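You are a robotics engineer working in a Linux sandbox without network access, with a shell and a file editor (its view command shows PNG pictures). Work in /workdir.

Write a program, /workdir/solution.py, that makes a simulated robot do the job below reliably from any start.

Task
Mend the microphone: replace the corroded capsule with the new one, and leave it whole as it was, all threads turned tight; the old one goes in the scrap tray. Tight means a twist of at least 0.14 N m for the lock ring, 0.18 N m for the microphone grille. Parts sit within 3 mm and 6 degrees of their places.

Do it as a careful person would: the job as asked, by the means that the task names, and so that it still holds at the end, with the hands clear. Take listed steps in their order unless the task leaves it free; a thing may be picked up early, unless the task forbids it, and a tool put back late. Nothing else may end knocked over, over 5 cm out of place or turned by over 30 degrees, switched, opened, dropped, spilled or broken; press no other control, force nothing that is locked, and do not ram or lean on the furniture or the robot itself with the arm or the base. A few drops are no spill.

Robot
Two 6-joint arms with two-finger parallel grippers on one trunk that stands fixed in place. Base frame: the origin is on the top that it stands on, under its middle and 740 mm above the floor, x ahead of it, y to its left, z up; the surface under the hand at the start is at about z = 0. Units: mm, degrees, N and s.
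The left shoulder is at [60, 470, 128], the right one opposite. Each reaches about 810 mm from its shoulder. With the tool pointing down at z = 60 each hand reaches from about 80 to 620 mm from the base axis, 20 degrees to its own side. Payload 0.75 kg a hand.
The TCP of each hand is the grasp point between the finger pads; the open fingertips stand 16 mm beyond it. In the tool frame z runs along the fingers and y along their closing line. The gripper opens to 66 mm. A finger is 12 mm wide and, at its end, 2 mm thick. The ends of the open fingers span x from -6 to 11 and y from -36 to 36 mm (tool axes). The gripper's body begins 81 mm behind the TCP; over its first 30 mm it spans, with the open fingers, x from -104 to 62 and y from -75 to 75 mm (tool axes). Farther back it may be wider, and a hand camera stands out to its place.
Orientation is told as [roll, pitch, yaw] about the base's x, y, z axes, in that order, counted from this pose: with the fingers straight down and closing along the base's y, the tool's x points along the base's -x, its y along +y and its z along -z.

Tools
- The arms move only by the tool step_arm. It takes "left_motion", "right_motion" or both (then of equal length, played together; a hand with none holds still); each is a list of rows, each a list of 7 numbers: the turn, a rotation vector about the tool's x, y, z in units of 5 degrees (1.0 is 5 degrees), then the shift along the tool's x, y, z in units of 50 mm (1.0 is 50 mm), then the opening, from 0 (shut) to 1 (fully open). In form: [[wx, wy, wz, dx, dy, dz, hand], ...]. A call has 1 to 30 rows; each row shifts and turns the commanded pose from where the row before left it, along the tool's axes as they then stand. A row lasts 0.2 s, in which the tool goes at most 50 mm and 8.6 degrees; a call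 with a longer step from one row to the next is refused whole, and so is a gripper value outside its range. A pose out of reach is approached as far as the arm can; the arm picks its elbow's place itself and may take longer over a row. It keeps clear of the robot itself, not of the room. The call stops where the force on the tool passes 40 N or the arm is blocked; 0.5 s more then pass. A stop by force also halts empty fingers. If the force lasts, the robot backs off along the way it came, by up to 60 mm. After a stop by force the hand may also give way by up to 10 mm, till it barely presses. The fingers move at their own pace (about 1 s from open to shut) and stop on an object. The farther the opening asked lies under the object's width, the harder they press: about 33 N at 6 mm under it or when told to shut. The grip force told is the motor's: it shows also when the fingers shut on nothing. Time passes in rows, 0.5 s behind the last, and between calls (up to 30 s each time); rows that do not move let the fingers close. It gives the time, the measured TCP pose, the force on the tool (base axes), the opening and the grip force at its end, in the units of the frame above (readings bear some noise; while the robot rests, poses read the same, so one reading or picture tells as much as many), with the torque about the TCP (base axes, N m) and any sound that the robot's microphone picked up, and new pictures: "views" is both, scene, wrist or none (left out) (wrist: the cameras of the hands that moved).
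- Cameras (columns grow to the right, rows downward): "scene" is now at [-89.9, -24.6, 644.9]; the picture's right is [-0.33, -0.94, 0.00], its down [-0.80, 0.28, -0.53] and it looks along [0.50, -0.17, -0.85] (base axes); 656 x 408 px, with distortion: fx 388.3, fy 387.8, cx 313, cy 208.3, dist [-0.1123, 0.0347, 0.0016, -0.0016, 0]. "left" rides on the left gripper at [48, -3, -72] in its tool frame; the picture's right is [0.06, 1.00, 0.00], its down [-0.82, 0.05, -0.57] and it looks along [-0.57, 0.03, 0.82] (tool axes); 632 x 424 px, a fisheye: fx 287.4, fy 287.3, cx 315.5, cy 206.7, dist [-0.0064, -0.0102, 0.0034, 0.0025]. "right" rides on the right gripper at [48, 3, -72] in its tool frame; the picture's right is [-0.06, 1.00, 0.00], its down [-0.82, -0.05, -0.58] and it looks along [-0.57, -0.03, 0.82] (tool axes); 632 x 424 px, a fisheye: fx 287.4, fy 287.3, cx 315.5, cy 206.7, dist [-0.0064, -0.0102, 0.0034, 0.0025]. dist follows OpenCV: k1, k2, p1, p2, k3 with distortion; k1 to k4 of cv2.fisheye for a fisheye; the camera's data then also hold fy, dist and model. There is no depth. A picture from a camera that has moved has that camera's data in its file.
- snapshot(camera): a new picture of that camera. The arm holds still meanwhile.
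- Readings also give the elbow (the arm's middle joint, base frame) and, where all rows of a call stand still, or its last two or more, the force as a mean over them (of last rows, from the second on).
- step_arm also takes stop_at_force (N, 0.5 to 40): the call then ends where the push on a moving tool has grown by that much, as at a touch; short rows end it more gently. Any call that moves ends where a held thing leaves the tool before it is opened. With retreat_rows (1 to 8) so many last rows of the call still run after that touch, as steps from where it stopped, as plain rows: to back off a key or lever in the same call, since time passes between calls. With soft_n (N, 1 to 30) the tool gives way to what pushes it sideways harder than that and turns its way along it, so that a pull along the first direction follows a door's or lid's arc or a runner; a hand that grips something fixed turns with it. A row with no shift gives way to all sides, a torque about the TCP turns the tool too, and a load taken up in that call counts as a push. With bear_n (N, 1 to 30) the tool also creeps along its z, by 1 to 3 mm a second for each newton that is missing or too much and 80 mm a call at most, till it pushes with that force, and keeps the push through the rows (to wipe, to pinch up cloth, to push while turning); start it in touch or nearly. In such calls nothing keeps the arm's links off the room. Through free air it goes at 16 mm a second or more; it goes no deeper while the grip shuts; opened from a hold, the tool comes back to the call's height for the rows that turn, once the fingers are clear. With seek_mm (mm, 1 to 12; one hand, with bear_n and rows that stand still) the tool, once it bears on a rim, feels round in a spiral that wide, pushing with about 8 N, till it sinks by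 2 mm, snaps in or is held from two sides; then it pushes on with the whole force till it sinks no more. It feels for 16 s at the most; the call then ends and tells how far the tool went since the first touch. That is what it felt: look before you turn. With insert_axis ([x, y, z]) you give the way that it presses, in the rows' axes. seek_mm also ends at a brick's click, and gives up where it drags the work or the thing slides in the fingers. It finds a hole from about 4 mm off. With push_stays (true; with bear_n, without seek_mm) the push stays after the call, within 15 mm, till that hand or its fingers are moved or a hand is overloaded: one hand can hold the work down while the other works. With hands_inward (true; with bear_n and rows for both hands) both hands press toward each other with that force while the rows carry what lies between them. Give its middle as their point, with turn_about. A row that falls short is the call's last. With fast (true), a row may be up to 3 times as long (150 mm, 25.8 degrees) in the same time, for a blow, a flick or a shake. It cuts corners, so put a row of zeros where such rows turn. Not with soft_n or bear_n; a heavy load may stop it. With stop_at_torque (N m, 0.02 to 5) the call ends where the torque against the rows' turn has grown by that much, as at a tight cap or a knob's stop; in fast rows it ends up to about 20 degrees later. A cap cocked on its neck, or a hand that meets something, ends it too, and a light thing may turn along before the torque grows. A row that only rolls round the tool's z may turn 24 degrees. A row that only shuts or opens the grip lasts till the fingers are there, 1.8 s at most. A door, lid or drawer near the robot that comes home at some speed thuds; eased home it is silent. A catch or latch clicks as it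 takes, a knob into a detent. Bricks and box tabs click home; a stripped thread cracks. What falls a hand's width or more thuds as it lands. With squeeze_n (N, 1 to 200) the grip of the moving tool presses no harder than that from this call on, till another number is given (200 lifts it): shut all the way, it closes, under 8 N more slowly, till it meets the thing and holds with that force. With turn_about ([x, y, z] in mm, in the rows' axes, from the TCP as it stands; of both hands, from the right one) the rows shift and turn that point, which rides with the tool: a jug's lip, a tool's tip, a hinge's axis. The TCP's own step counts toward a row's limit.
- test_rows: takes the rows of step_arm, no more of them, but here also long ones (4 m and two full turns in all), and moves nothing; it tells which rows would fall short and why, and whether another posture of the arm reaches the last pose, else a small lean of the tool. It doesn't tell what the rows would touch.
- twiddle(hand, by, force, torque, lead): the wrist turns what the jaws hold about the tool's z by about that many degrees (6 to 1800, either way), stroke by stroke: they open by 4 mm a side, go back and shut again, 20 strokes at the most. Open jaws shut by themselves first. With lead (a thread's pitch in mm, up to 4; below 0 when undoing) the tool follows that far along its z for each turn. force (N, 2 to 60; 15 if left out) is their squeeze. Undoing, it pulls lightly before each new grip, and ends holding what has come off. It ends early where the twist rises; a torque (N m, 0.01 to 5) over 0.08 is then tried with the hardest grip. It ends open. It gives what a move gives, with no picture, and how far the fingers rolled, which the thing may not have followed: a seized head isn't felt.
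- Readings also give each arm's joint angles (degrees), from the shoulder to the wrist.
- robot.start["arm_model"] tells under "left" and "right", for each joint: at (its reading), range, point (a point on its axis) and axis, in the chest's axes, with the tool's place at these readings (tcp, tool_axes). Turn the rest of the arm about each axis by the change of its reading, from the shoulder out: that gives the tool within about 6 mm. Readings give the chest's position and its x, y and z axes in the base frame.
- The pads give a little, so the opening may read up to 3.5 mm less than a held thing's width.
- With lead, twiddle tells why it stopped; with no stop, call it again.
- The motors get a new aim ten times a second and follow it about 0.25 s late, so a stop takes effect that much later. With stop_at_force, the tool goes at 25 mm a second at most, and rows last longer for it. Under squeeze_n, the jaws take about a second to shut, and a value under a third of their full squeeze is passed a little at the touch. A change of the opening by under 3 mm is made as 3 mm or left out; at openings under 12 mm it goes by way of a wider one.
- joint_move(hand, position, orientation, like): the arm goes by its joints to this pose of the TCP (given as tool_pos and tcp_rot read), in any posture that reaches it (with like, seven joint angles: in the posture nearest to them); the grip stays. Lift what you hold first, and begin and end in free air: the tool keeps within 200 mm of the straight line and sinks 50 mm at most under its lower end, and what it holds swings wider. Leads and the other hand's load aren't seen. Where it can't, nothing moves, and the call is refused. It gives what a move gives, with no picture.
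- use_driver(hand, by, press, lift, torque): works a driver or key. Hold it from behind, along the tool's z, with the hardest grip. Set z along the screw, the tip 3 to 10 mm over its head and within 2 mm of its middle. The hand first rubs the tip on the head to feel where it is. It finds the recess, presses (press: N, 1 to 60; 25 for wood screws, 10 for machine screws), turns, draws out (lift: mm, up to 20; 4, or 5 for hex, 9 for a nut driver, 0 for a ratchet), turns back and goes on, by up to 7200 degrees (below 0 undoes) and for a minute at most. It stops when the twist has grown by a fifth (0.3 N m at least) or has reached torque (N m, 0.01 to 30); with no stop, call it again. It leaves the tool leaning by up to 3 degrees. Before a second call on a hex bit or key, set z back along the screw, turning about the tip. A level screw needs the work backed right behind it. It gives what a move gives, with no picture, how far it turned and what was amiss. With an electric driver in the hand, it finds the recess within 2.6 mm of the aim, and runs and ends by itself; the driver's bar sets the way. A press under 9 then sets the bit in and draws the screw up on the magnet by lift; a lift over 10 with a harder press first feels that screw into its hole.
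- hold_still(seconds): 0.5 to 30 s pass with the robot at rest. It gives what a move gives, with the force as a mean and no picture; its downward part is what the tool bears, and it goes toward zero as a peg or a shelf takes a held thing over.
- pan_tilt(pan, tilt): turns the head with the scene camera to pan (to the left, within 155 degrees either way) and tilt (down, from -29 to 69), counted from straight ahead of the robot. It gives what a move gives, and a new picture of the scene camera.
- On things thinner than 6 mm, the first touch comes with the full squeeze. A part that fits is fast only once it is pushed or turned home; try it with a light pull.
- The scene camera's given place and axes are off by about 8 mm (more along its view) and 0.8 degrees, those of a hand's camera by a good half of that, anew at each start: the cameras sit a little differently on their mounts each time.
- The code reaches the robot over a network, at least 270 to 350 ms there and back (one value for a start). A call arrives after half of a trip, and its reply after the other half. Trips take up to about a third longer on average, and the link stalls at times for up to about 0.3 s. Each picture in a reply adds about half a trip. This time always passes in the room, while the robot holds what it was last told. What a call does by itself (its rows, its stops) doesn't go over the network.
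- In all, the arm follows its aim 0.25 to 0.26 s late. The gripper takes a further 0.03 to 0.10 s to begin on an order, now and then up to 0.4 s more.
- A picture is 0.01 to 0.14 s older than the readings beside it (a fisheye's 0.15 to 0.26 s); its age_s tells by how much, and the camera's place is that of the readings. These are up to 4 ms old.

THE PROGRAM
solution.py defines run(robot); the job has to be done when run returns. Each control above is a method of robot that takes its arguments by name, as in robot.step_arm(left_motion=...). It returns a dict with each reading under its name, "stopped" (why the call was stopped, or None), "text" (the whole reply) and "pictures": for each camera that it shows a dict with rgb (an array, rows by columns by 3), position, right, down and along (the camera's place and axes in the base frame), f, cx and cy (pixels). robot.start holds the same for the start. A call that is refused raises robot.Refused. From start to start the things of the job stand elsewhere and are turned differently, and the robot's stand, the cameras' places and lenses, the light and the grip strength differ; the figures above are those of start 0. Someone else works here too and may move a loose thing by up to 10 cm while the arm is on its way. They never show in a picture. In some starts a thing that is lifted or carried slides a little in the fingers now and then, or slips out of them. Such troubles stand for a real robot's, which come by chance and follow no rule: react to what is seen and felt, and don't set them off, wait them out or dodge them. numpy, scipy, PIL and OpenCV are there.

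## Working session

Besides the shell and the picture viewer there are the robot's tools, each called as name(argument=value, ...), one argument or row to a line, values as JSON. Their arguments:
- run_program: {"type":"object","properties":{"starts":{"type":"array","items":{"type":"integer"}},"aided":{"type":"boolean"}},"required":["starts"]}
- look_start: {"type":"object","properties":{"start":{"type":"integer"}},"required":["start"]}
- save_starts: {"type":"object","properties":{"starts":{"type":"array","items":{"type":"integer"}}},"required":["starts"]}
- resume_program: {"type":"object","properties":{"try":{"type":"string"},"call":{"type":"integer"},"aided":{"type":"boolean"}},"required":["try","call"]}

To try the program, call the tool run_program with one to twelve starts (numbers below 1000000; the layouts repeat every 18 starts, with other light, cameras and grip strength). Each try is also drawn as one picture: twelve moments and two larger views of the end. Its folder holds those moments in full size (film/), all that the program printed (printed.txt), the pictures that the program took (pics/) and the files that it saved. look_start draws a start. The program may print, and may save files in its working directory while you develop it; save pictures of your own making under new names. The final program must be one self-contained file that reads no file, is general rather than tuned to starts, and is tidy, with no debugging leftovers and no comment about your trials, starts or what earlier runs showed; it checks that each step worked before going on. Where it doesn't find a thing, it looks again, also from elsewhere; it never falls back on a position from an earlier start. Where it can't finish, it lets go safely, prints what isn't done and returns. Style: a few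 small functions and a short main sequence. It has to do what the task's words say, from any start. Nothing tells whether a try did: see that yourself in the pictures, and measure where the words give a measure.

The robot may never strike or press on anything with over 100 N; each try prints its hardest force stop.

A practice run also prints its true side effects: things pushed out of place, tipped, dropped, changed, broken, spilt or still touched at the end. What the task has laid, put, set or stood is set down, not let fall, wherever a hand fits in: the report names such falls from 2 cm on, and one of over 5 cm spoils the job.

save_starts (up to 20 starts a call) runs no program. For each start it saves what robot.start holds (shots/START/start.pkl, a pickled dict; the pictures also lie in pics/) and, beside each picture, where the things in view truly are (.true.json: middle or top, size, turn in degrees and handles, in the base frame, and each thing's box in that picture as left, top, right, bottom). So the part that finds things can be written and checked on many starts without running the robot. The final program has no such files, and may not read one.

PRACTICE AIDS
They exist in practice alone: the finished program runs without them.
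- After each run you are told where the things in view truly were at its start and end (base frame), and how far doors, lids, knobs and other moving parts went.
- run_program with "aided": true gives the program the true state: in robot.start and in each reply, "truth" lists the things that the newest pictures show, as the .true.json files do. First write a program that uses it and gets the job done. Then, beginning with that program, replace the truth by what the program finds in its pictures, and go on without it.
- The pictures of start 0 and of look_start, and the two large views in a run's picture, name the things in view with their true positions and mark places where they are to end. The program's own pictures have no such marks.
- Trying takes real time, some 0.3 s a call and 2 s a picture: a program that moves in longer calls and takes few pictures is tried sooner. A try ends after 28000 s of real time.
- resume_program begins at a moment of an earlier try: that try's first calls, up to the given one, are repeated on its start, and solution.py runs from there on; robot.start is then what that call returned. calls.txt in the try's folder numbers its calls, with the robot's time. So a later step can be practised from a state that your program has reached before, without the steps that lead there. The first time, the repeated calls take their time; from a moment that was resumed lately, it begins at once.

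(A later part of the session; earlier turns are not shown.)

View /workdir/pics/leaf.png

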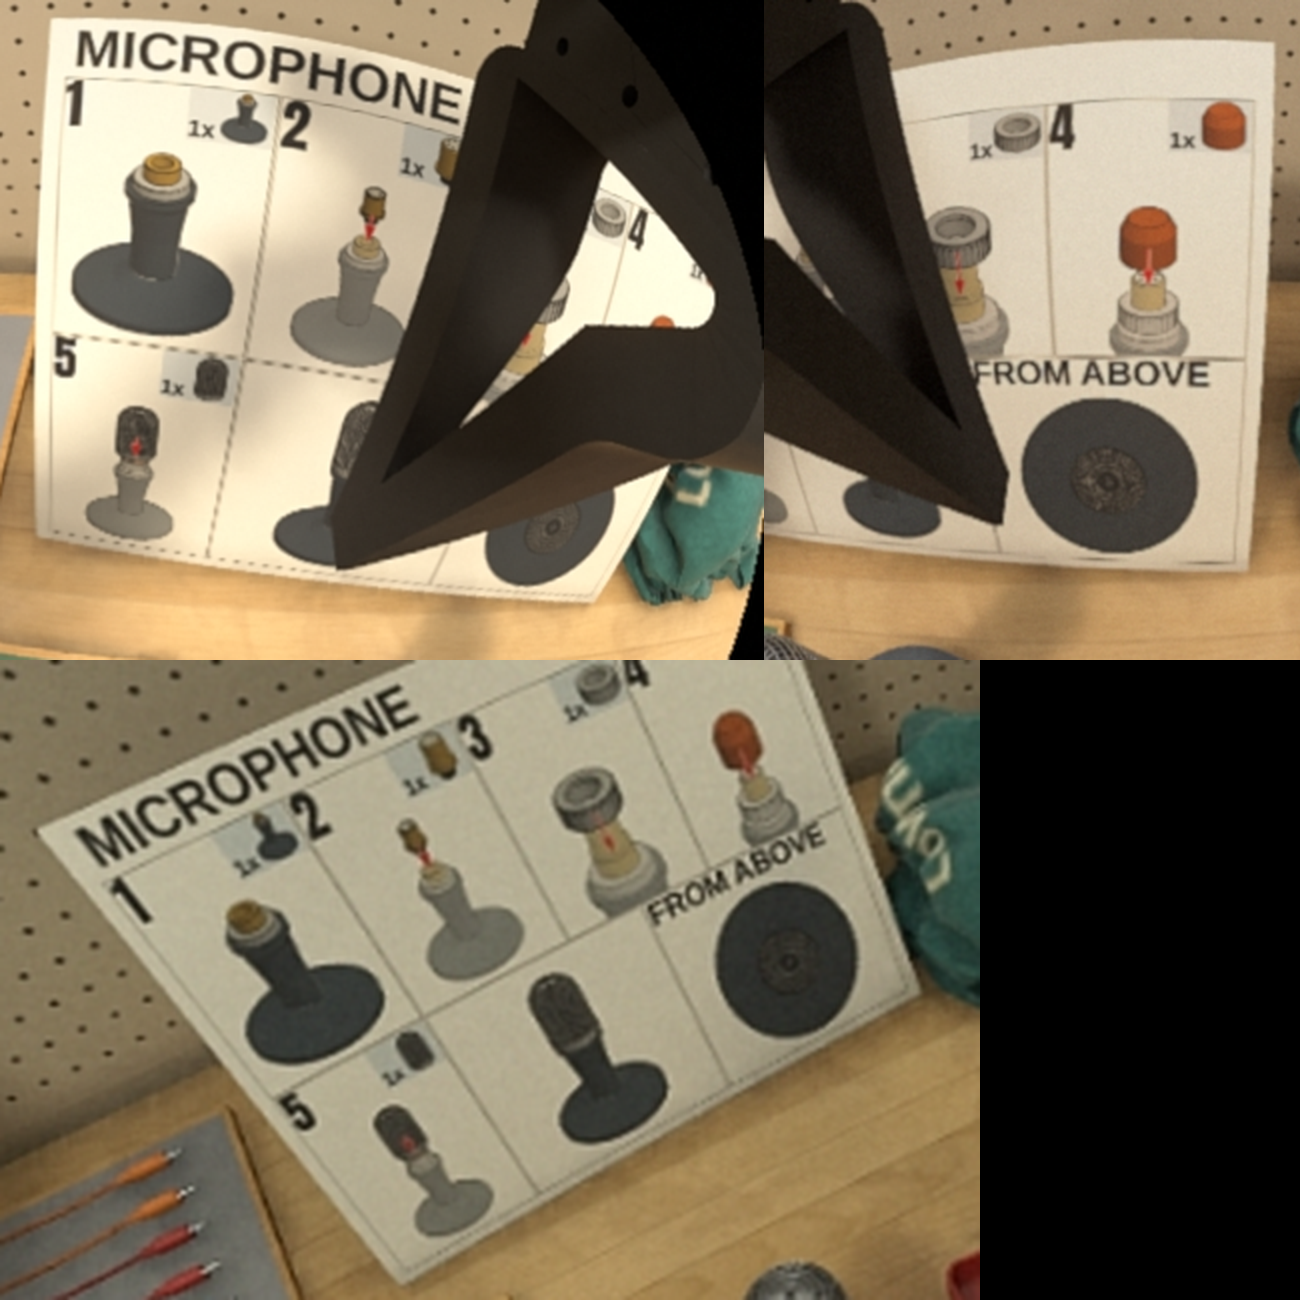

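```bash
mkdir -p /workdir/dev; cd /workdir; cat > solution.py <<'EOF'
import os, sys, time, pickle
import numpy as np
from scipy.spatial.transform import Rotation as Rot
R0=np.diag([-1.,1,-1])
def rot(rpy): return Rot.from_euler('xyz',rpy,degrees=True).as_matrix()@R0
def rows_to(p0,Ra,p1,Rb,op,step=40,ang=8):
    rv=Rot.from_matrix(Ra.T@Rb).as_rotvec(degrees=True)
    n=int(max(1,np.ceil(np.linalg.norm(p1-p0)/step),np.ceil(np.linalg.norm(rv)/ang)))
    rows=[];R=Ra
    for i in range(n):
        d=R.T@(p1-p0)/n
        rows.append([*(rv/n/5),*(d/50),op]); R=R@Rot.from_rotvec(rv/n,degrees=True).as_matrix()
    return [[float(v) for v in r] for r in rows]
def run(robot):
    print(os.getcwd(), os.listdir('.'), os.path.exists('/workdir/dev'), sys.version, os.cpu_count())
    print([a for a in dir(robot) if not a.startswith('_')])
    s=robot.start
    print(s.get('truth'))
    t0=time.time()
    p=np.array(s['left_tool_pos']);R=rot(s['left_tcp_rot'])
    def show(r):
        print(round(time.time()-t0,1), r['text']); print('keys',list(r.keys())); print()
    for i in range(2):
        r=robot.step_arm(left_motion=[[0,0,0,0,0,0,1]]); show(r)
    for tgt,rpy in [([275,60,250],[0,0,-90]),([275,-6,200],[0,0,-90]),([275,-6,200],[0,0,-45]),([275,70,200],[0,0,-90]),([275,120,150],[-45,0,0])]:
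        p1=np.array(tgt,float);R1=rot(rpy) if rpy[0]==0 else Rot.from_euler('x',-45,degrees=True).as_matrix()@rot([0,0,-90])
        rows=rows_to(p,R,p1,R1,1)
        t=robot.test_rows(left_motion=rows); print('TEST',t)
        r=robot.step_arm(left_motion=rows,views='both'); print('CMD',tgt,rpy); show(r)
        print(r.get('truth'))
        r=robot.hold_still(seconds=1); show(r)
        p,R=p1,R1
    r=robot.snapshot(camera='right'); show(r)
    r=robot.pan_tilt(pan=0,tilt=60); show(r)
EOF
```

```text
(no output)
```

run_program(
  starts=[0],
  aided=true,
)

```text
start 0: the program ran to its end; ended at 28 s after 19 calls; force stops 0; side effects: none; picture: runs/002_start0/film.png
truly, at the start (base frame, mm): desk microphone middle [275.0, -6.0, 60.0], turned -74.0 degrees; new capsule middle [91.0, 113.0, 18.0], turned -179.0 degrees; microphone grille middle [275.0, -6.0, 134.0], turned -74.0 degrees; scrap tray top [227.0, -196.0, 4.0], turned -104.0 degrees; scrap tray middle [227.0, -196.0, 15.0], turned -104.0 degrees; microphone leaflet middle [497.0, -13.0, 133.0], turned -95.0 degrees; microphone board middle [235.0, 220.0, 11.0], turned -90.0 degrees; blue plug middle [399.0, 296.0, 15.0], turned 49.0 degrees; blue plug middle [437.0, 296.0, 15.0], turned 42.0 degrees; teal t-shirt middle [472.0, -352.0, 44.0], its own corners (two of the hem, then the upper outer ends) [[378.0, -360.0, 4.0], [482.0, -334.0, 2.0], [391.0, -481.0, 12.0], [403.0, -293.0, 1.0]], the middle of its top edge [582.0, -384.0, 4.0], 12% lying open; red plug middle [471.0, 296.0, 15.0], turned 42.0 degrees; red plug middle [509.0, 296.0, 15.0], turned 76.0 degrees; orange plug middle [543.0, 296.0, 15.0], turned 54.0 degrees; blue patch lead middle [418.0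, 393.0, 11.0]; short lead board middle [490.0, 360.0, 5.0], turned -90.0 degrees; orange plug middle [581.0, 296.0, 15.0], turned 153.0 degrees
truly, at the end (base frame, mm): desk microphone middle [275.0, -6.0, 60.0], turned -74.0 degrees; new capsule middle [91.0, 113.0, 18.0], turned -179.0 degrees; microphone grille middle [275.0, -6.0, 134.0], turned -74.0 degrees; scrap tray top [227.0, -196.0, 4.0], turned -104.0 degrees; microphone board middle [235.0, 220.0, 11.0], turned -90.0 degrees; blue plug middle [399.0, 296.0, 15.0], turned 49.0 degrees; microphone leaflet middle [497.0, -13.0, 133.0], turned -95.0 degrees; blue plug middle [437.0, 296.0, 15.0], turned 42.0 degrees; scrap tray middle [227.0, -196.0, 15.0], turned -104.0 degrees; red plug middle [471.0, 296.0, 15.0], turned 42.0 degrees; red plug middle [509.0, 296.0, 15.0], turned 76.0 degrees; teal t-shirt middle [472.0, -352.0, 44.0], its own corners (two of the hem, then the upper outer ends) [[378.0, -360.0, 4.0], [482.0, -334.0, 2.0], [391.0, -481.0, 12.0], [403.0, -293.0, 1.0]], the middle of its top edge [582.0, -384.0, 4.0], 12% lying open; blue patch lead middle [418.0, 393.0, 11.0]; short lead board middle [490.0, 360.0, 5.0], turned -90.0 degrees; red patch lead middle [490.0, 392.0, 11.0]; orange patch lead middle [562.0, 393.0, 11.0]
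11.0], 'corners': [[581.0, 319.0, 14.0], [579.0, 453.0, 11.0], [550.0, 455.0, 11.0], [543.0, 319.0, 14.0]], 'top_z': 14.0}]
20.8 time_s: 26.0
left_tool_pos: [275.4, 118.5, 146.8]
left_tcp_rot: [-0.1, -44.6, -90.2]
left_wrist_force: [4.0, -4.3, -0.2]
left_mean force: [4.37, -4.36, -0.31]
left_ft_torque: [0.08, 0.07, -0.1]
left_width: 66.1
left_grip_force: 0.1
left_joint angles: [44.3, -4.0, 0.0, 122.4, 51.9, 39.9, -80.8]
left_elbow: [87.0, 443.1, 431.1]
right_tool_pos: [305.6, -176.6, 278.9]
right_tcp_rot: [-0.6, 0.4, 0.2]
right_wrist_force: [-0.1, -0.6, 0.4]
right_mean force: [0.27, -0.02, 0.26]
right_ft_torque: [0.01, 0.05, 0.01]
right_width: 66.1
right_grip_force: 0.1
right_joint angles: [50.1, 6.1, 0.0, 72.6, -0.1, 102.0, 49.8]
right_elbow: [118.0, -400.0, 420.2]
chest position: [0.1, 0.0, 128.0]
chest axes: [[1.0, 0.0, 0.0], [0.0, 1.0, 0.0], [0.0, 0.0, 1.0]]
head pan, tilt: [-19.3, 58.2]
keys ['stopped', 'text', 'time_s', 'left_tool_pos', 'left_tcp_rot', 'left_wrist_force', 'left_mean force', 'left_ft_torque', 'left_width', 'left_grip_force', 'left_joint angles', 'left_elbow', 'right_tool_pos', 'right_tcp_rot', 'right_wrist_force', 'right_mean force', 'right_ft_torque', 'right_width', 'right_grip_force', 'right_joint angles', 'right_elbow', 'chest position', 'chest axes', 'head pan, tilt', 'truth', 'pictures']

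22.0 taken
keys ['stopped', 'text', 'taken', 'truth', 'pictures']

23.4 time_s: 28.1
left_tool_pos: [275.2, 118.6, 146.8]
left_tcp_rot: [-0.1, -44.6, -90.2]
left_wrist_force: [3.6, -3.5, -0.3]
left_ft_torque: [0.08, 0.04, -0.12]
left_width: 66.1
left_grip_force: 0.1
left_joint angles: [44.3, -4.1, 0.0, 122.4, 51.9, 39.9, -80.8]
left_elbow: [87.0, 443.1, 431.1]
right_tool_pos: [305.6, -176.6, 278.9]
right_tcp_rot: [-0.6, 0.4, 0.2]
right_wrist_force: [-1.0, -0.4, 0.2]
right_ft_torque: [0.0, 0.01, 0.03]
right_width: 66.1
right_grip_force: 0.0
right_joint angles: [50.1, 6.1, 0.0, 72.6, -0.1, 102.0, 49.8]
right_elbow: [118.0, -400.0, 420.2]
chest position: [0.1, 0.0, 128.0]
chest axes: [[1.0, 0.0, 0.0], [0.0, 1.0, 0.0], [0.0, 0.0, 1.0]]
head pan, tilt: [0.0, 60.1]
keys ['stopped', 'text', 'time_s', 'left_tool_pos', 'left_tcp_rot', 'left_wrist_force', 'left_ft_torque', 'left_width', 'left_grip_force', 'left_joint angles', 'left_elbow', 'right_tool_pos', 'right_tcp_rot', 'right_wrist_force', 'right_ft_torque', 'right_width', 'right_grip_force', 'right_joint angles', 'right_elbow', 'chest position', 'chest axes', 'head pan, tilt', 'truth', 'pictures']
```

```bash
cd /workdir; ls -R runs/002_start0 | head -60; cat runs/002_start0/calls.txt | cut -c1-250; cut -c1-600 runs/002_start0/printed.txt | grep -v -e '^right_' -e '^chest' -e '^keys' -e '^head' -e '^$' | head -150
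```

```text
runs/002_start0:
calls.txt
film
film.png
pics
printed.txt
solution.py

runs/002_start0/film:
00_0s.png
01_6s.png
02_6s.png
03_10s.png
04_15s.png
05_15s.png
06_19s.png
07_19s.png
08_24s.png
09_28s.png
10_28s.png
11_28s.png

runs/002_start0/pics:
000_left.json
000_left.png
000_right.json
000_right.png
000_scene.json
000_scene.png
004_left.json
004_left.png
004_scene.json
004_scene.png
007_left.json
007_left.png
007_scene.json
007_scene.png
010_left.json
010_left.png
010_scene.json
010_scene.png
013_left.json
013_left.png
013_scene.json
013_scene.png
016_left.json
016_left.png
016_scene.json
016_scene.png
018_right.json
018_right.png
019_scene.json
019_scene.png
1 0.9 s step_arm
2 2.0 s step_arm
3 2.4 s test_rows
4 5.8 s step_arm
5 8.0 s hold_still
6 8.4 s test_rows
7 9.9 s step_arm
8 12.1 s hold_still
9 12.4 s test_rows
10 14.6 s step_arm
11 16.8 s hold_still
12 17.1 s test_rows
13 19.2 s step_arm
14 21.4 s hold_still
15 21.7 s test_rows
16 23.8 s step_arm
17 26.0 s hold_still
18 26.3 s snapshot
19 28.1 s pan_tilt
/workdir/runs/002_start0 ['.link', 'solution.py', 'printed.txt', 'pics'] True 3.13.15 (main, Aug  5 2026, 12:25:43) [GCC 15.3.0] 2
['Refused', 'start']
[{'name': 'desk microphone', 'centre': [275.0, -6.0, 60.0], 'size': [124.0, 124.0, 120.0], 'yaw': -74.0, 'tilt': 0, 'foot_top_z': [0.0, 120.0]}, {'name': 'new capsule', 'centre': [91.0, 113.0, 18.0], 'size': [26.0, 26.0, 36.0], 'yaw': -179.0, 'tilt': 0, 'foot_top_z': [0.0, 36.0]}, {'name': 'microphone grille', 'centre': [275.0, -6.0, 134.0], 'size': [52.0, 52.0, 68.0], 'yaw': -74.0, 'tilt': 0, 'foot_top_z': [100.0, 168.0]}, {'name': 'scrap tray', 'top': [227.0, -196.0, 4.0], 'size': [104.0, 104.0], 'yaw': -104.0}, {'name': 'scrap tray', 'centre': [227.0, -196.0, 15.0], 'size': [110.0, 110.0, 3
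0.6 time_s: 0.9
left_tool_pos: [330.6, 122.6, 277.5]
left_tcp_rot: [0.7, 0.6, -0.3]
left_wrist_force: [-1.9, 3.0, -2.0]
left_mean force: [-1.48, 2.42, -1.76]
left_ft_torque: [-0.09, 0.0, -0.02]
left_width: 66.1
left_grip_force: 0.1
left_joint angles: [52.0, 19.5, 0.0, 53.8, 0.1, 107.7, 51.7]
left_elbow: [156.1, 346.9, 391.0]
left joints allow a turn about the tool's z of: [220.0, -120.0]
1.1 time_s: 2.0
left_tool_pos: [330.6, 122.6, 277.5]
left_tcp_rot: [0.7, 0.6, -0.3]
left_wrist_force: [-0.3, 2.6, -2.0]
left_mean force: [-1.75, 2.05, -1.94]
left_ft_torque: [-0.1, -0.02, 0.0]
left_width: 66.1
left_grip_force: 0.0
left_joint angles: [52.0, 19.5, 0.0, 53.8, 0.1, 107.7, 51.7]
left_elbow: [156.1, 346.9, 391.0]
left joints allow a turn about the tool's z of: [220.0, -120.0]
TEST {'stopped': None, 'text': 'every row is in reach', 'every row is in reach': '', 'truth': [{'name': 'desk microphone', 'centre': [275.0, -6.0, 60.0], 'size': [124.0, 124.0, 120.0], 'yaw': -74.0, 'tilt': 0, 'foot_top_z': [0.0, 120.0]}, {'name': 'new capsule', 'centre': [91.0, 113.0, 18.0], 'size': [26.0, 26.0, 36.0], 'yaw': -179.0, 'tilt': 0, 'foot_top_z': [0.0, 36.0]}, {'name': 'microphone grille', 'centre': [275.0, -6.0, 134.0], 'size': [52.0, 52.0, 68.0], 'yaw': -74.0, 'tilt': 0, 'foot_top_z': [100.0, 168.0]}, {'name': 'scrap tray', 'top': [227.0, -196.0, 4.0], 'size': [104.0, 104.0], 'y
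CMD [275, 60, 250] [0, 0, -90]
4.9 time_s: 5.8
left_tool_pos: [275.2, 62.3, 250.9]
left_tcp_rot: [0.2, 0.1, -89.5]
left_wrist_force: [-1.6, 3.9, -1.0]
left_ft_torque: [0.13, 0.05, 0.0]
left_width: 66.1
left_grip_force: 0.1
left_joint angles: [62.3, 22.3, 0.0, 54.7, -0.2, 103.1, -27.3]
left_elbow: [138.9, 319.9, 382.9]
left joints allow a turn about the tool's z of: [140.0, -200.0]
[{'name': 'desk microphone', 'centre': [275.0, -6.0, 60.0], 'size': [124.0, 124.0, 120.0], 'yaw': -74.0, 'tilt': 0, 'foot_top_z': [0.0, 120.0]}, {'name': 'new capsule', 'centre': [91.0, 113.0, 18.0], 'size': [26.0, 26.0, 36.0], 'yaw': -179.0, 'tilt': 0, 'foot_top_z': [0.0, 36.0]}, {'name': 'microphone grille', 'centre': [275.0, -6.0, 134.0], 'size': [52.0, 52.0, 68.0], 'yaw': -74.0, 'tilt': 0, 'foot_top_z': [100.0, 168.0]}, {'name': 'scrap tray', 'top': [227.0, -196.0, 4.0], 'size': [104.0, 104.0], 'yaw': -104.0}, {'name': 'scrap tray', 'centre': [227.0, -196.0, 15.0], 'size': [110.0, 110.0, 3
5.8 time_s: 8.0
left_tool_pos: [275.5, 61.3, 250.5]
left_tcp_rot: [0.3, -0.1, -89.5]
left_wrist_force: [-0.4, 2.0, 0.2]
left_mean force: [-0.43, 1.56, 0.18]
left_ft_torque: [0.08, 0.02, 0.04]
left_width: 66.1
left_grip_force: 0.1
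left_joint angles: [62.3, 22.3, 0.0, 54.7, -0.2, 102.9, -27.3]
left_elbow: [138.9, 319.9, 382.9]
TEST {'stopped': None, 'text': 'every row is in reach', 'every row is in reach': '', 'truth': [{'name': 'desk microphone', 'centre': [275.0, -6.0, 60.0], 'size': [124.0, 124.0, 120.0], 'yaw': -74.0, 'tilt': 0, 'foot_top_z': [0.0, 120.0]}, {'name': 'new capsule', 'centre': [91.0, 113.0, 18.0], 'size': [26.0, 26.0, 36.0], 'yaw': -179.0, 'tilt': 0, 'foot_top_z': [0.0, 36.0]}, {'name': 'microphone grille', 'centre': [275.0, -6.0, 134.0], 'size': [52.0, 52.0, 68.0], 'yaw': -74.0, 'tilt': 0, 'foot_top_z': [100.0, 168.0]}, {'name': 'scrap tray', 'top': [227.0, -196.0, 4.0], 'size': [104.0, 104.0], 'y
CMD [275, -6, 200] [0, 0, -90]
8.1 time_s: 9.9
left_tool_pos: [275.7, -4.5, 199.0]
left_tcp_rot: [0.2, 0.1, -90.0]
left_wrist_force: [-4.7, 10.1, -4.3]
left_ft_torque: [-0.09, -0.01, -0.03]
left_width: 66.1
left_grip_force: 0.1
left_joint angles: [65.6, 37.3, 0.0, 39.6, -0.2, 103.2, -24.5]
left_elbow: [155.1, 260.9, 331.0]
left joints allow a turn about the tool's z of: [150.0, -200.0]
[{'name': 'desk microphone', 'centre': [275.0, -6.0, 60.0], 'size': [124.0, 124.0, 120.0], 'yaw': -74.0, 'tilt': 0, 'foot_top_z': [0.0, 120.0]}, {'name': 'new capsule', 'centre': [91.0, 113.0, 18.0], 'size': [26.0, 26.0, 36.0], 'yaw': -179.0, 'tilt': 0, 'foot_top_z': [0.0, 36.0]}, {'name': 'microphone grille', 'centre': [275.0, -6.0, 134.0], 'size': [52.0, 52.0, 68.0], 'yaw': -74.0, 'tilt': 0, 'foot_top_z': [100.0, 168.0]}, {'name': 'scrap tray', 'top': [227.0, -196.0, 4.0], 'size': [104.0, 104.0], 'yaw': -104.0}, {'name': 'microphone leaflet', 'centre': [497.0, -13.0, 133.0], 'size': [420.0, 
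9.1 time_s: 12.1
left_tool_pos: [276.1, -5.2, 199.1]
left_tcp_rot: [0.2, 0.0, -90.0]
left_wrist_force: [-5.2, 9.4, -4.8]
left_mean force: [-4.72, 10.65, -4.53]
left_ft_torque: [-0.13, -0.04, -0.06]
left_width: 66.1
left_grip_force: 0.0
left_joint angles: [65.6, 37.5, 0.0, 39.2, -0.2, 103.3, -24.5]
left_elbow: [155.0, 261.0, 330.0]
TEST {'stopped': None, 'text': 'every row is in reach', 'every row is in reach': '', 'truth': [{'name': 'desk microphone', 'centre': [275.0, -6.0, 60.0], 'size': [124.0, 124.0, 120.0], 'yaw': -74.0, 'tilt': 0, 'foot_top_z': [0.0, 120.0]}, {'name': 'new capsule', 'centre': [91.0, 113.0, 18.0], 'size': [26.0, 26.0, 36.0], 'yaw': -179.0, 'tilt': 0, 'foot_top_z': [0.0, 36.0]}, {'name': 'microphone grille', 'centre': [275.0, -6.0, 134.0], 'size': [52.0, 52.0, 68.0], 'yaw': -74.0, 'tilt': 0, 'foot_top_z': [100.0, 168.0]}, {'name': 'scrap tray', 'top': [227.0, -196.0, 4.0], 'size': [104.0, 104.0], 'y
CMD [275, -6, 200] [0, 0, -45]
12.0 time_s: 14.6
left_tool_pos: [276.2, -5.5, 198.1]
left_tcp_rot: [0.2, -0.1, -45.0]
left_wrist_force: [3.2, -5.7, 3.9]
left_ft_torque: [0.13, 0.12, -0.03]
left_width: 66.1
left_grip_force: 0.0
left_joint angles: [65.6, 37.7, 0.0, 39.0, -0.2, 103.4, 20.6]
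left_elbow: [154.9, 259.9, 328.9]
left joints allow a turn about the tool's z of: [190.0, -150.0]
[{'name': 'desk microphone', 'centre': [275.0, -6.0, 60.0], 'size': [124.0, 124.0, 120.0], 'yaw': -74.0, 'tilt': 0, 'foot_top_z': [0.0, 120.0]}, {'name': 'new capsule', 'centre': [91.0, 113.0, 18.0], 'size': [26.0, 26.0, 36.0], 'yaw': -179.0, 'tilt': 0, 'foot_top_z': [0.0, 36.0]}, {'name': 'microphone grille', 'centre': [275.0, -6.0, 134.0], 'size': [52.0, 52.0, 68.0], 'yaw': -74.0, 'tilt': 0, 'foot_top_z': [100.0, 168.0]}, {'name': 'scrap tray', 'top': [227.0, -196.0, 4.0], 'size': [104.0, 104.0], 'yaw': -104.0}, {'name': 'microphone leaflet', 'centre': [497.0, -13.0, 133.0], 'size': [420.0, 
12.9 time_s: 16.8
left_tool_pos: [276.1, -5.5, 197.7]
left_tcp_rot: [0.3, 0.0, -44.9]
left_wrist_force: [1.4, -3.6, 1.2]
left_mean force: [1.79, -3.49, 1.87]
left_ft_torque: [0.06, 0.1, -0.02]
left_width: 66.1
left_grip_force: 0.0
left_joint angles: [65.6, 37.7, 0.0, 39.1, -0.2, 103.3, 20.6]
left_elbow: [154.9, 259.9, 328.9]
TEST {'stopped': None, 'text': 'every row is in reach', 'every row is in reach': '', 'truth': [{'name': 'desk microphone', 'centre': [275.0, -6.0, 60.0], 'size': [124.0, 124.0, 120.0], 'yaw': -74.0, 'tilt': 0, 'foot_top_z': [0.0, 120.0]}, {'name': 'new capsule', 'centre': [91.0, 113.0, 18.0], 'size': [26.0, 26.0, 36.0], 'yaw': -179.0, 'tilt': 0, 'foot_top_z': [0.0, 36.0]}, {'name': 'microphone grille', 'centre': [275.0, -6.0, 134.0], 'size': [52.0, 52.0, 68.0], 'yaw': -74.0, 'tilt': 0, 'foot_top_z': [100.0, 168.0]}, {'name': 'scrap tray', 'top': [227.0, -196.0, 4.0], 'size': [104.0, 104.0], 'y
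CMD [275, 70, 200] [0, 0, -90]
15.7 time_s: 19.2
left_tool_pos: [275.2, 66.9, 193.4]
left_tcp_rot: [0.0, 0.5, -89.8]
left_wrist_force: [5.2, -7.8, 2.9]
left_ft_torque: [0.11, 0.07, 0.05]
left_width: 66.1
left_grip_force: 0.0
left_joint angles: [62.0, 20.0, 0.0, 69.2, -0.3, 91.2, -27.8]
left_elbow: [134.0, 330.3, 388.9]
left joints allow a turn about the tool's z of: [140.0, -200.0]
[{'name': 'desk microphone', 'centre': [275.0, -6.0, 60.0], 'size': [124.0, 124.0, 120.0], 'yaw': -74.0, 'tilt': 0, 'foot_top_z': [0.0, 120.0]}, {'name': 'new capsule', 'centre': [91.0, 113.0, 18.0], 'size': [26.0, 26.0, 36.0], 'yaw': -179.0, 'tilt': 0, 'foot_top_z': [0.0, 36.0]}, {'name': 'microphone grille', 'centre': [275.0, -6.0, 134.0], 'size': [52.0, 52.0, 68.0], 'yaw': -74.0, 'tilt': 0, 'foot_top_z': [100.0, 168.0]}, {'name': 'scrap tray', 'top': [227.0, -196.0, 4.0], 'size': [104.0, 104.0], 'yaw': -104.0}, {'name': 'microphone board', 'centre': [235.0, 220.0, 11.0], 'size': [220.0, 220
16.7 time_s: 21.4
left_tool_pos: [275.0, 67.4, 193.1]
left_tcp_rot: [0.0, 0.6, -89.8]
left_wrist_force: [4.4, -7.5, 2.0]
left_mean force: [4.6, -8.72, 2.36]
left_ft_torque: [0.13, 0.04, 0.01]
left_width: 66.1
left_grip_force: 0.1
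left_joint angles: [62.0, 20.0, 0.0, 69.4, -0.3, 91.2, -27.8]
left_elbow: [133.9, 330.0, 390.1]
TEST {'stopped': None, 'text': 'every row is in reach', 'every row is in reach': '', 'truth': [{'name': 'desk microphone', 'centre': [275.0, -6.0, 60.0], 'size': [124.0, 124.0, 120.0], 'yaw': -74.0, 'tilt': 0, 'foot_top_z': [0.0, 120.0]}, {'name': 'new capsule', 'centre': [91.0, 113.0, 18.0], 'size': [26.0, 26.0, 36.0], 'yaw': -179.0, 'tilt': 0, 'foot_top_z': [0.0, 36.0]}, {'name': 'microphone grille', 'centre': [275.0, -6.0, 134.0], 'size': [52.0, 52.0, 68.0], 'yaw': -74.0, 'tilt': 0, 'foot_top_z': [100.0, 168.0]}, {'name': 'scrap tray', 'top': [227.0, -196.0, 4.0], 'size': [104.0, 104.0], 'y
CMD [275, 120, 150] [-45, 0, 0]
19.8 time_s: 23.8
left_tool_pos: [275.9, 118.4, 147.0]
left_tcp_rot: [0.2, -44.4, -90.8]
left_wrist_force: [4.1, -4.7, -0.5]
left_ft_torque: [0.06, 0.05, -0.1]
left_width: 66.1
left_grip_force: 0.1
left_joint angles: [44.3, -3.9, 0.0, 122.1, 51.4, 40.1, -80.7]
left_elbow: [87.8, 443.0, 431.0]
left joints allow a turn about the tool's z of: [90.0, -250.0]
[{'name': 'desk microphone', 'centre': [275.0, -6.0, 60.0], 'size': [124.0, 124.0, 120.0], 'yaw': -74.0, 'tilt': 0, 'foot_top_z': [0.0, 120.0]}, {'name': 'new capsule', 'centre': [91.0, 113.0, 18.0], 'size': [26.0, 26.0, 36.0], 'yaw': -179.0, 'tilt': 0, 'foot_top_z': [0.0, 36.0]}, {'name': 'microphone grille', 'centre': [275.0, -6.0, 134.0], 'size': [52.0, 52.0, 68.0], 'yaw': -74.0, 'tilt': 0, 'foot_top_z': [100.0, 168.0]}, {'name': 'scrap tray', 'top': [227.0, -196.0, 4.0], 'size': [104.0, 104.0], 'yaw': -104.0}, {'name': 'microphone board', 'centre': [235.0, 220.0, 11.0], 'size': [220.0, 220
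20.8 time_s: 26.0
left_tool_pos: [275.4, 118.5, 146.8]
left_tcp_rot: [-0.1, -44.6, -90.2]
left_wrist_force: [4.0, -4.3, -0.2]
left_mean force: [4.37, -4.36, -0.31]
left_ft_torque: [0.08, 0.07, -0.1]
left_width: 66.1
left_grip_force: 0.1
left_joint angles: [44.3, -4.0, 0.0, 122.4, 51.9, 39.9, -80.8]
left_elbow: [87.0, 443.1, 431.1]
22.0 taken
23.4 time_s: 28.1
left_tool_pos: [275.2, 118.6, 146.8]
left_tcp_rot: [-0.1, -44.6, -90.2]
left_wrist_force: [3.6, -3.5, -0.3]
left_ft_torque: [0.08, 0.04, -0.12]
left_width: 66.1
left_grip_force: 0.1
left_joint angles: [44.3, -4.1, 0.0, 122.4, 51.9, 39.9, -80.8]
left_elbow: [87.0, 443.1, 431.1]
```

View /workdir/runs/002_start0/film.png

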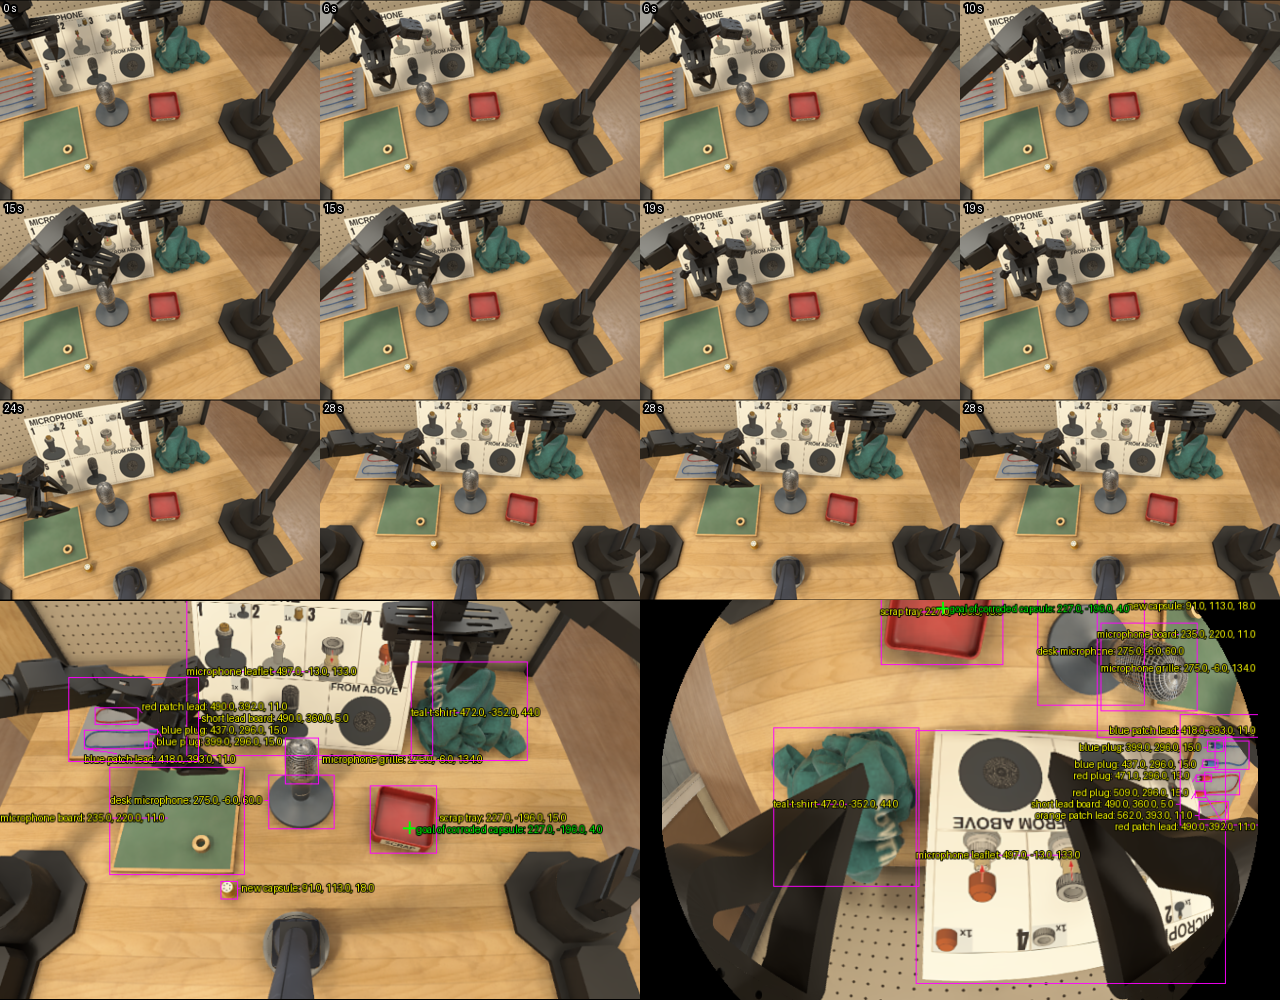

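```bash
cd /workdir; cat > dev/sheet.py <<'EOF'
import sys
from PIL import Image, ImageDraw
def sheet(files,out,cols=2,scale=1.0,crop=None):
    ims=[]
    for f in files:
        im=Image.open(f).convert('RGB')
        if crop: im=im.crop(crop)
        im=im.resize((int(im.width*scale),int(im.height*scale)),Image.LANCZOS)
        ImageDraw.Draw(im).text((3,3),'/'.join(f.split('/')[-3:]).replace('/pics',''),fill=(255,255,0))
        ims.append(im)
    w=max(i.width for i in ims);h=max(i.height for i in ims)
    S=Image.new('RGB',(w*cols,h*((len(ims)+cols-1)//cols)))
    for k,i in enumerate(ims): S.paste(i,(w*(k%cols),h*(k//cols)))
    S.save(out)
if __name__=='__main__':
    import argparse
    a=argparse.ArgumentParser();a.add_argument('files',nargs='+');a.add_argument('-c',type=int,default=2);a.add_argument('-s',type=float,default=1);a.add_argument('-o',default='/workdir/pics/s.png');a.add_argument('-k',default=None)
    a=a.parse_args()
    sheet(a.files,a.o,a.c,a.s,tuple(map(int,a.k.split(','))) if a.k else None)
EOF
python3 dev/sheet.py runs/002_start0/pics/0{04,07,10,13,16}_left.png runs/002_start0/pics/013_scene.png
```

```text
(no output)
```

View /workdir/pics/s.png

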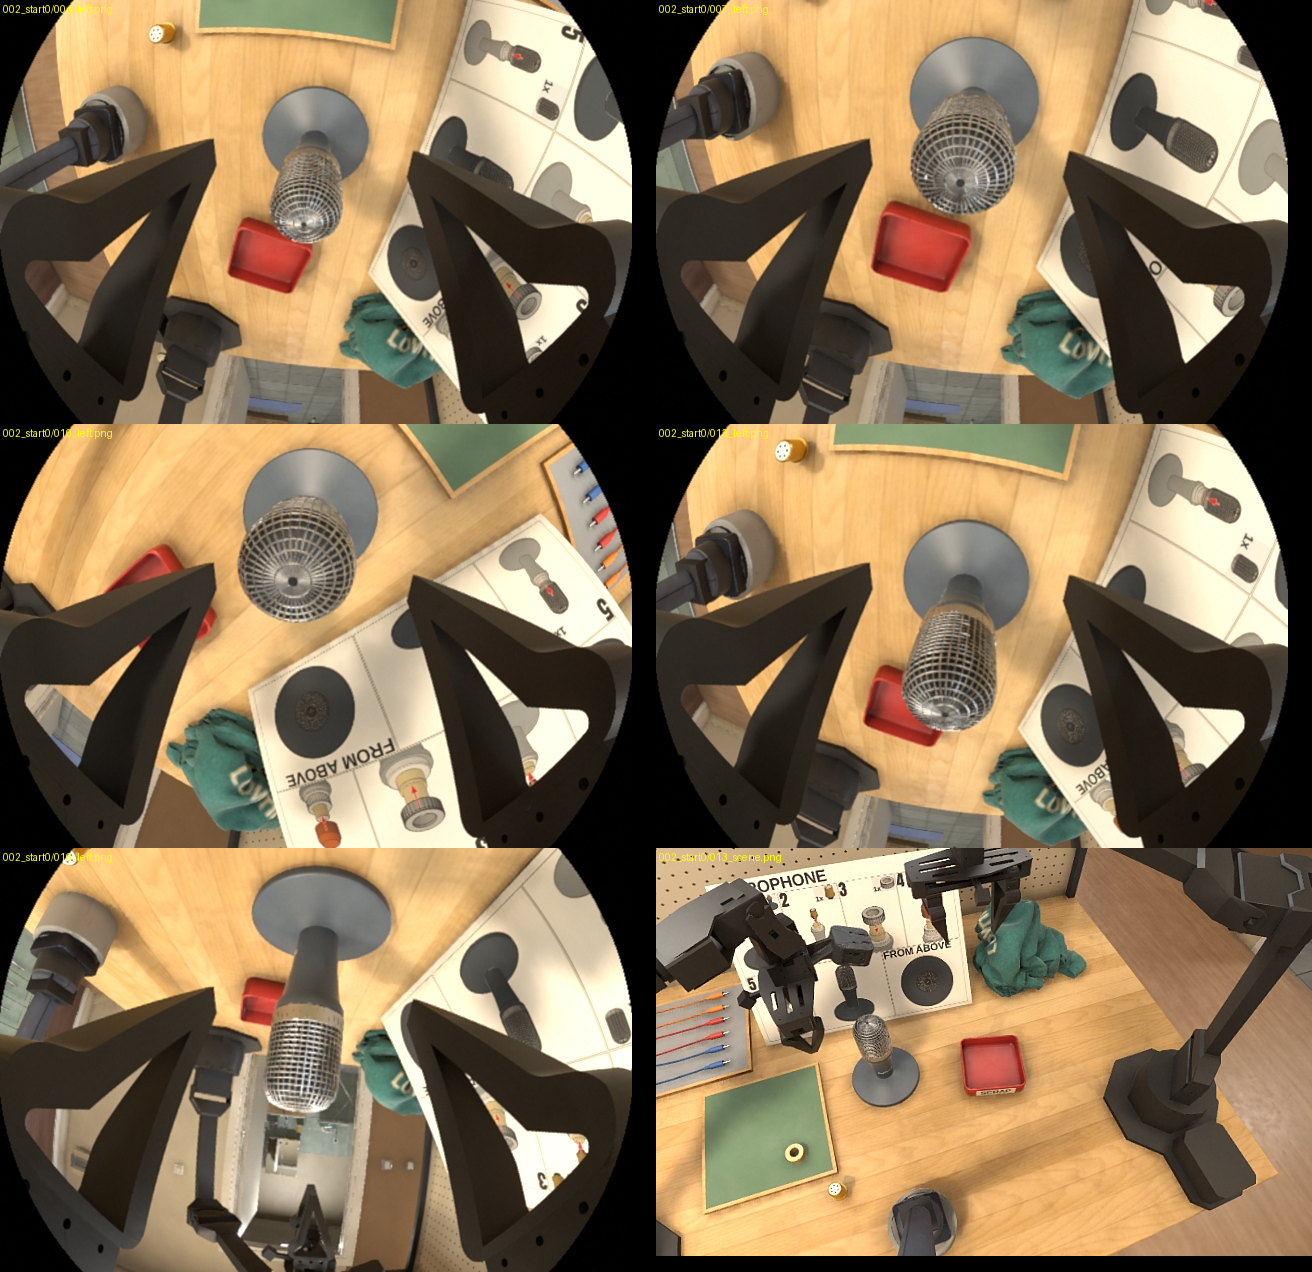

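```bash
cd /workdir; python3 dev/sheet.py runs/002_start0/pics/0{07,13,16}_left.png -c 3 -s 3.2 -k 235,0,395,320
```

```text
(no output)
```

View /workdir/pics/s.png

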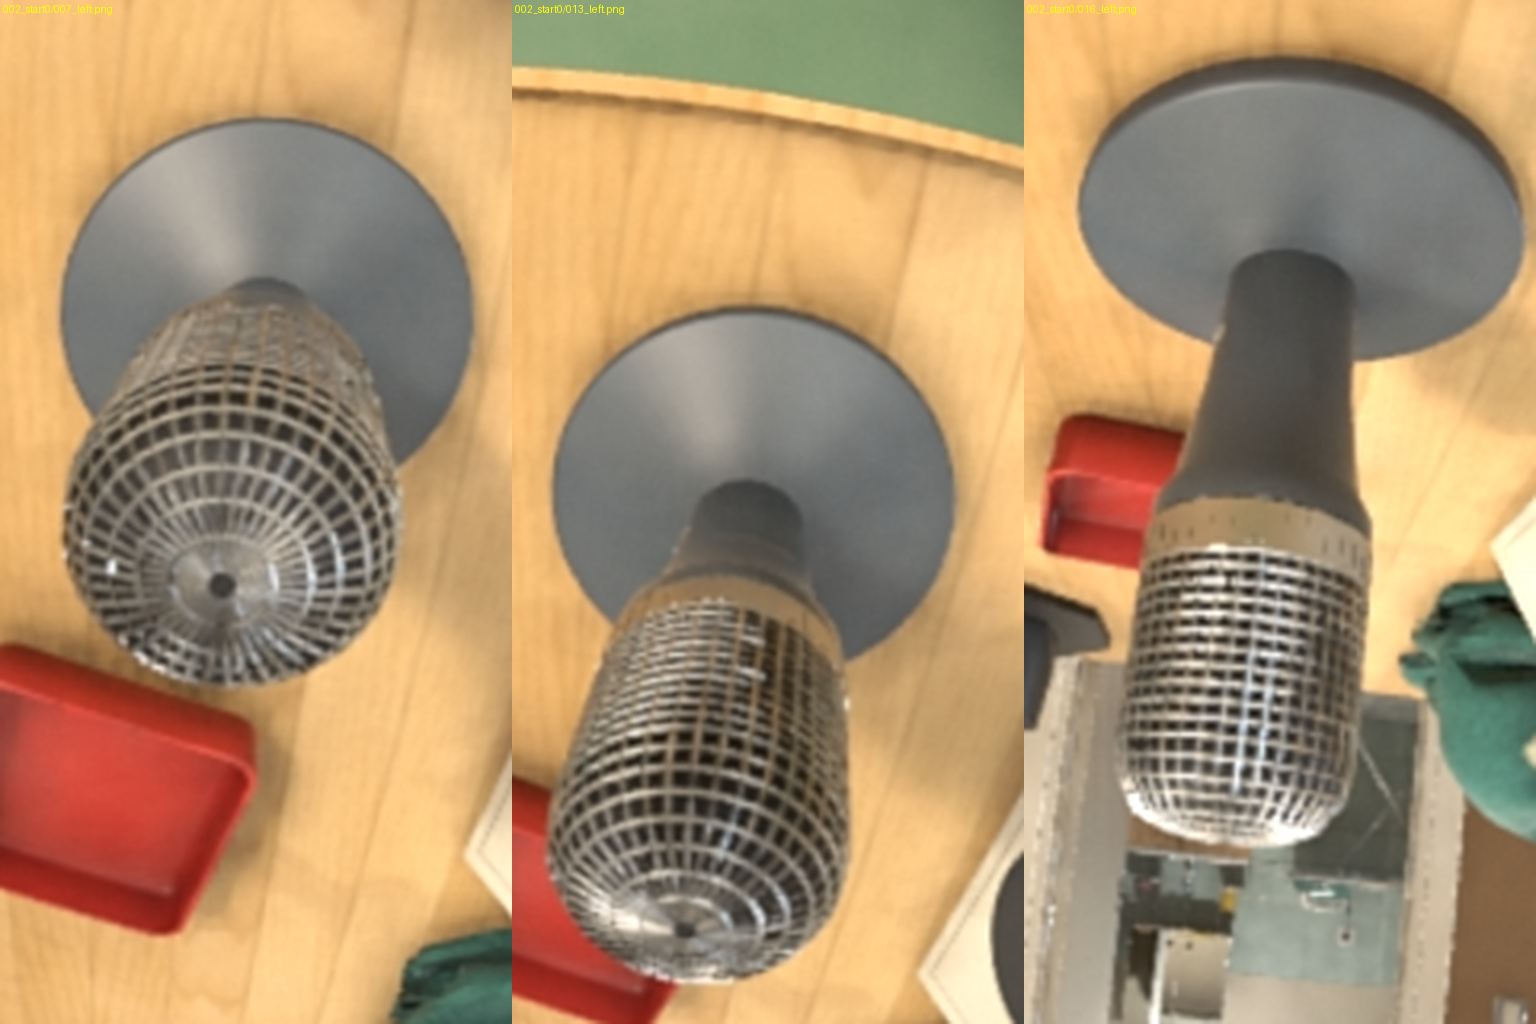

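```bash
cd /workdir; cat > dev/geo.py <<'EOF'
import json, numpy as np, cv2
from PIL import Image
from scipy.spatial.transform import Rotation as Rot
def load(f):
    f=f.replace('.png','')
    d=json.load(open(f+'.json')); d['rgb']=np.array(Image.open(f+'.png').convert('RGB'))
    for k in ('position','right','down','along','dist'): d[k]=np.array(d[k],float)
    return d
def camR(p):
    R=np.array([p['right'],p['down'],p['along']]).T
    u,_,v=np.linalg.svd(R); return u@v
def proj_cam(p,X):
    X=np.atleast_2d(X); k=p['dist']
    if p['model']=='fisheye':
        r=np.hypot(X[:,0],X[:,1])+1e-9; t=np.arctan2(r,X[:,2]); t2=t*t
        s=t*(1+t2*(k[0]+t2*(k[1]+t2*(k[2]+t2*k[3]))))/r
        x,y=X[:,0]*s,X[:,1]*s
    else:
        a,b=X[:,0]/X[:,2],X[:,1]/X[:,2]; r2=a*a+b*b; s=1+r2*(k[0]+r2*(k[1]+r2*k[4]))
        x=a*s+2*k[2]*a*b+k[3]*(r2+2*a*a); y=b*s+k[2]*(r2+2*b*b)+2*k[3]*a*b
    return np.c_[p['f']*x+p['cx'],p['fy']*y+p['cy']]
def proj(p,X,R=None,c=None):
    R=camR(p) if R is None else R; c=p['position'] if c is None else c
    return proj_cam(p,(np.atleast_2d(X)-c)@R)
def rays_cam(p,uv):
    uv=np.atleast_2d(np.array(uv,float)); K=np.array([[p['f'],0,p['cx']],[0,p['fy'],p['cy']],[0,0,1]])
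    if p['model']=='fisheye':
        x=(uv[:,0]-p['cx'])/p['f']; y=(uv[:,1]-p['cy'])/p['fy']; d=np.hypot(x,y)+1e-12; t=d.copy(); k=p['dist']
        for _ in range(8):
            t2=t*t; t=d/(1+t2*(k[0]+t2*(k[1]+t2*(k[2]+t2*k[3]))))
        return np.c_[np.sin(t)*x/d,np.sin(t)*y/d,np.cos(t)]
    n=cv2.undistortPoints(uv[:,None],K,p['dist'])[:,0]; r=np.c_[n,np.ones(len(n))]
    return r/np.linalg.norm(r,axis=1)[:,None]
def circle(c,r,z,n=90):
    a=np.linspace(0,2*np.pi,n); return np.c_[c[0]+r*np.cos(a),c[1]+r*np.sin(a),np.full(n,z)]
def draw(p,curves,scale=2,R=None,c=None,img=None):
    im=cv2.resize(p['rgb'],None,fx=scale,fy=scale,interpolation=cv2.INTER_CUBIC) if img is None else img
    for X,col in curves:
        uv=(proj(p,X,R,c)+.5)*scale-.5
        cv2.polylines(im,[np.round(uv*16).astype(np.int32)],False,col,1,cv2.LINE_AA,4)
    return im
EOF
cat > dev/t1.py <<'EOF'
import sys; sys.path.insert(0,'/workdir/dev')
from geo import *
ims=[]
for f in ['004_left','007_left','010_left','013_left','016_left','013_scene']:
    p=load('/workdir/runs/002_start0/pics/'+f); c=(275,-6)
    im=draw(p,[(circle(c,62,0),(0,255,0)),(circle(c,62,6),(0,255,0)),(circle(c,26,100),(255,0,0)),(circle(c,26,150),(255,0,0)),(circle(c,2,168),(255,0,255)),(circle((91,113),11,36),(0,0,255))],1)
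    ims.append(cv2.copyMakeBorder(im,0,424-im.shape[0],0,656-im.shape[1],0))
Image.fromarray(np.vstack([np.hstack(ims[i:i+2]) for i in (0,2,4)])).save('/workdir/pics/s.png')
EOF
python3 dev/t1.py
```

```text
(no output)
```

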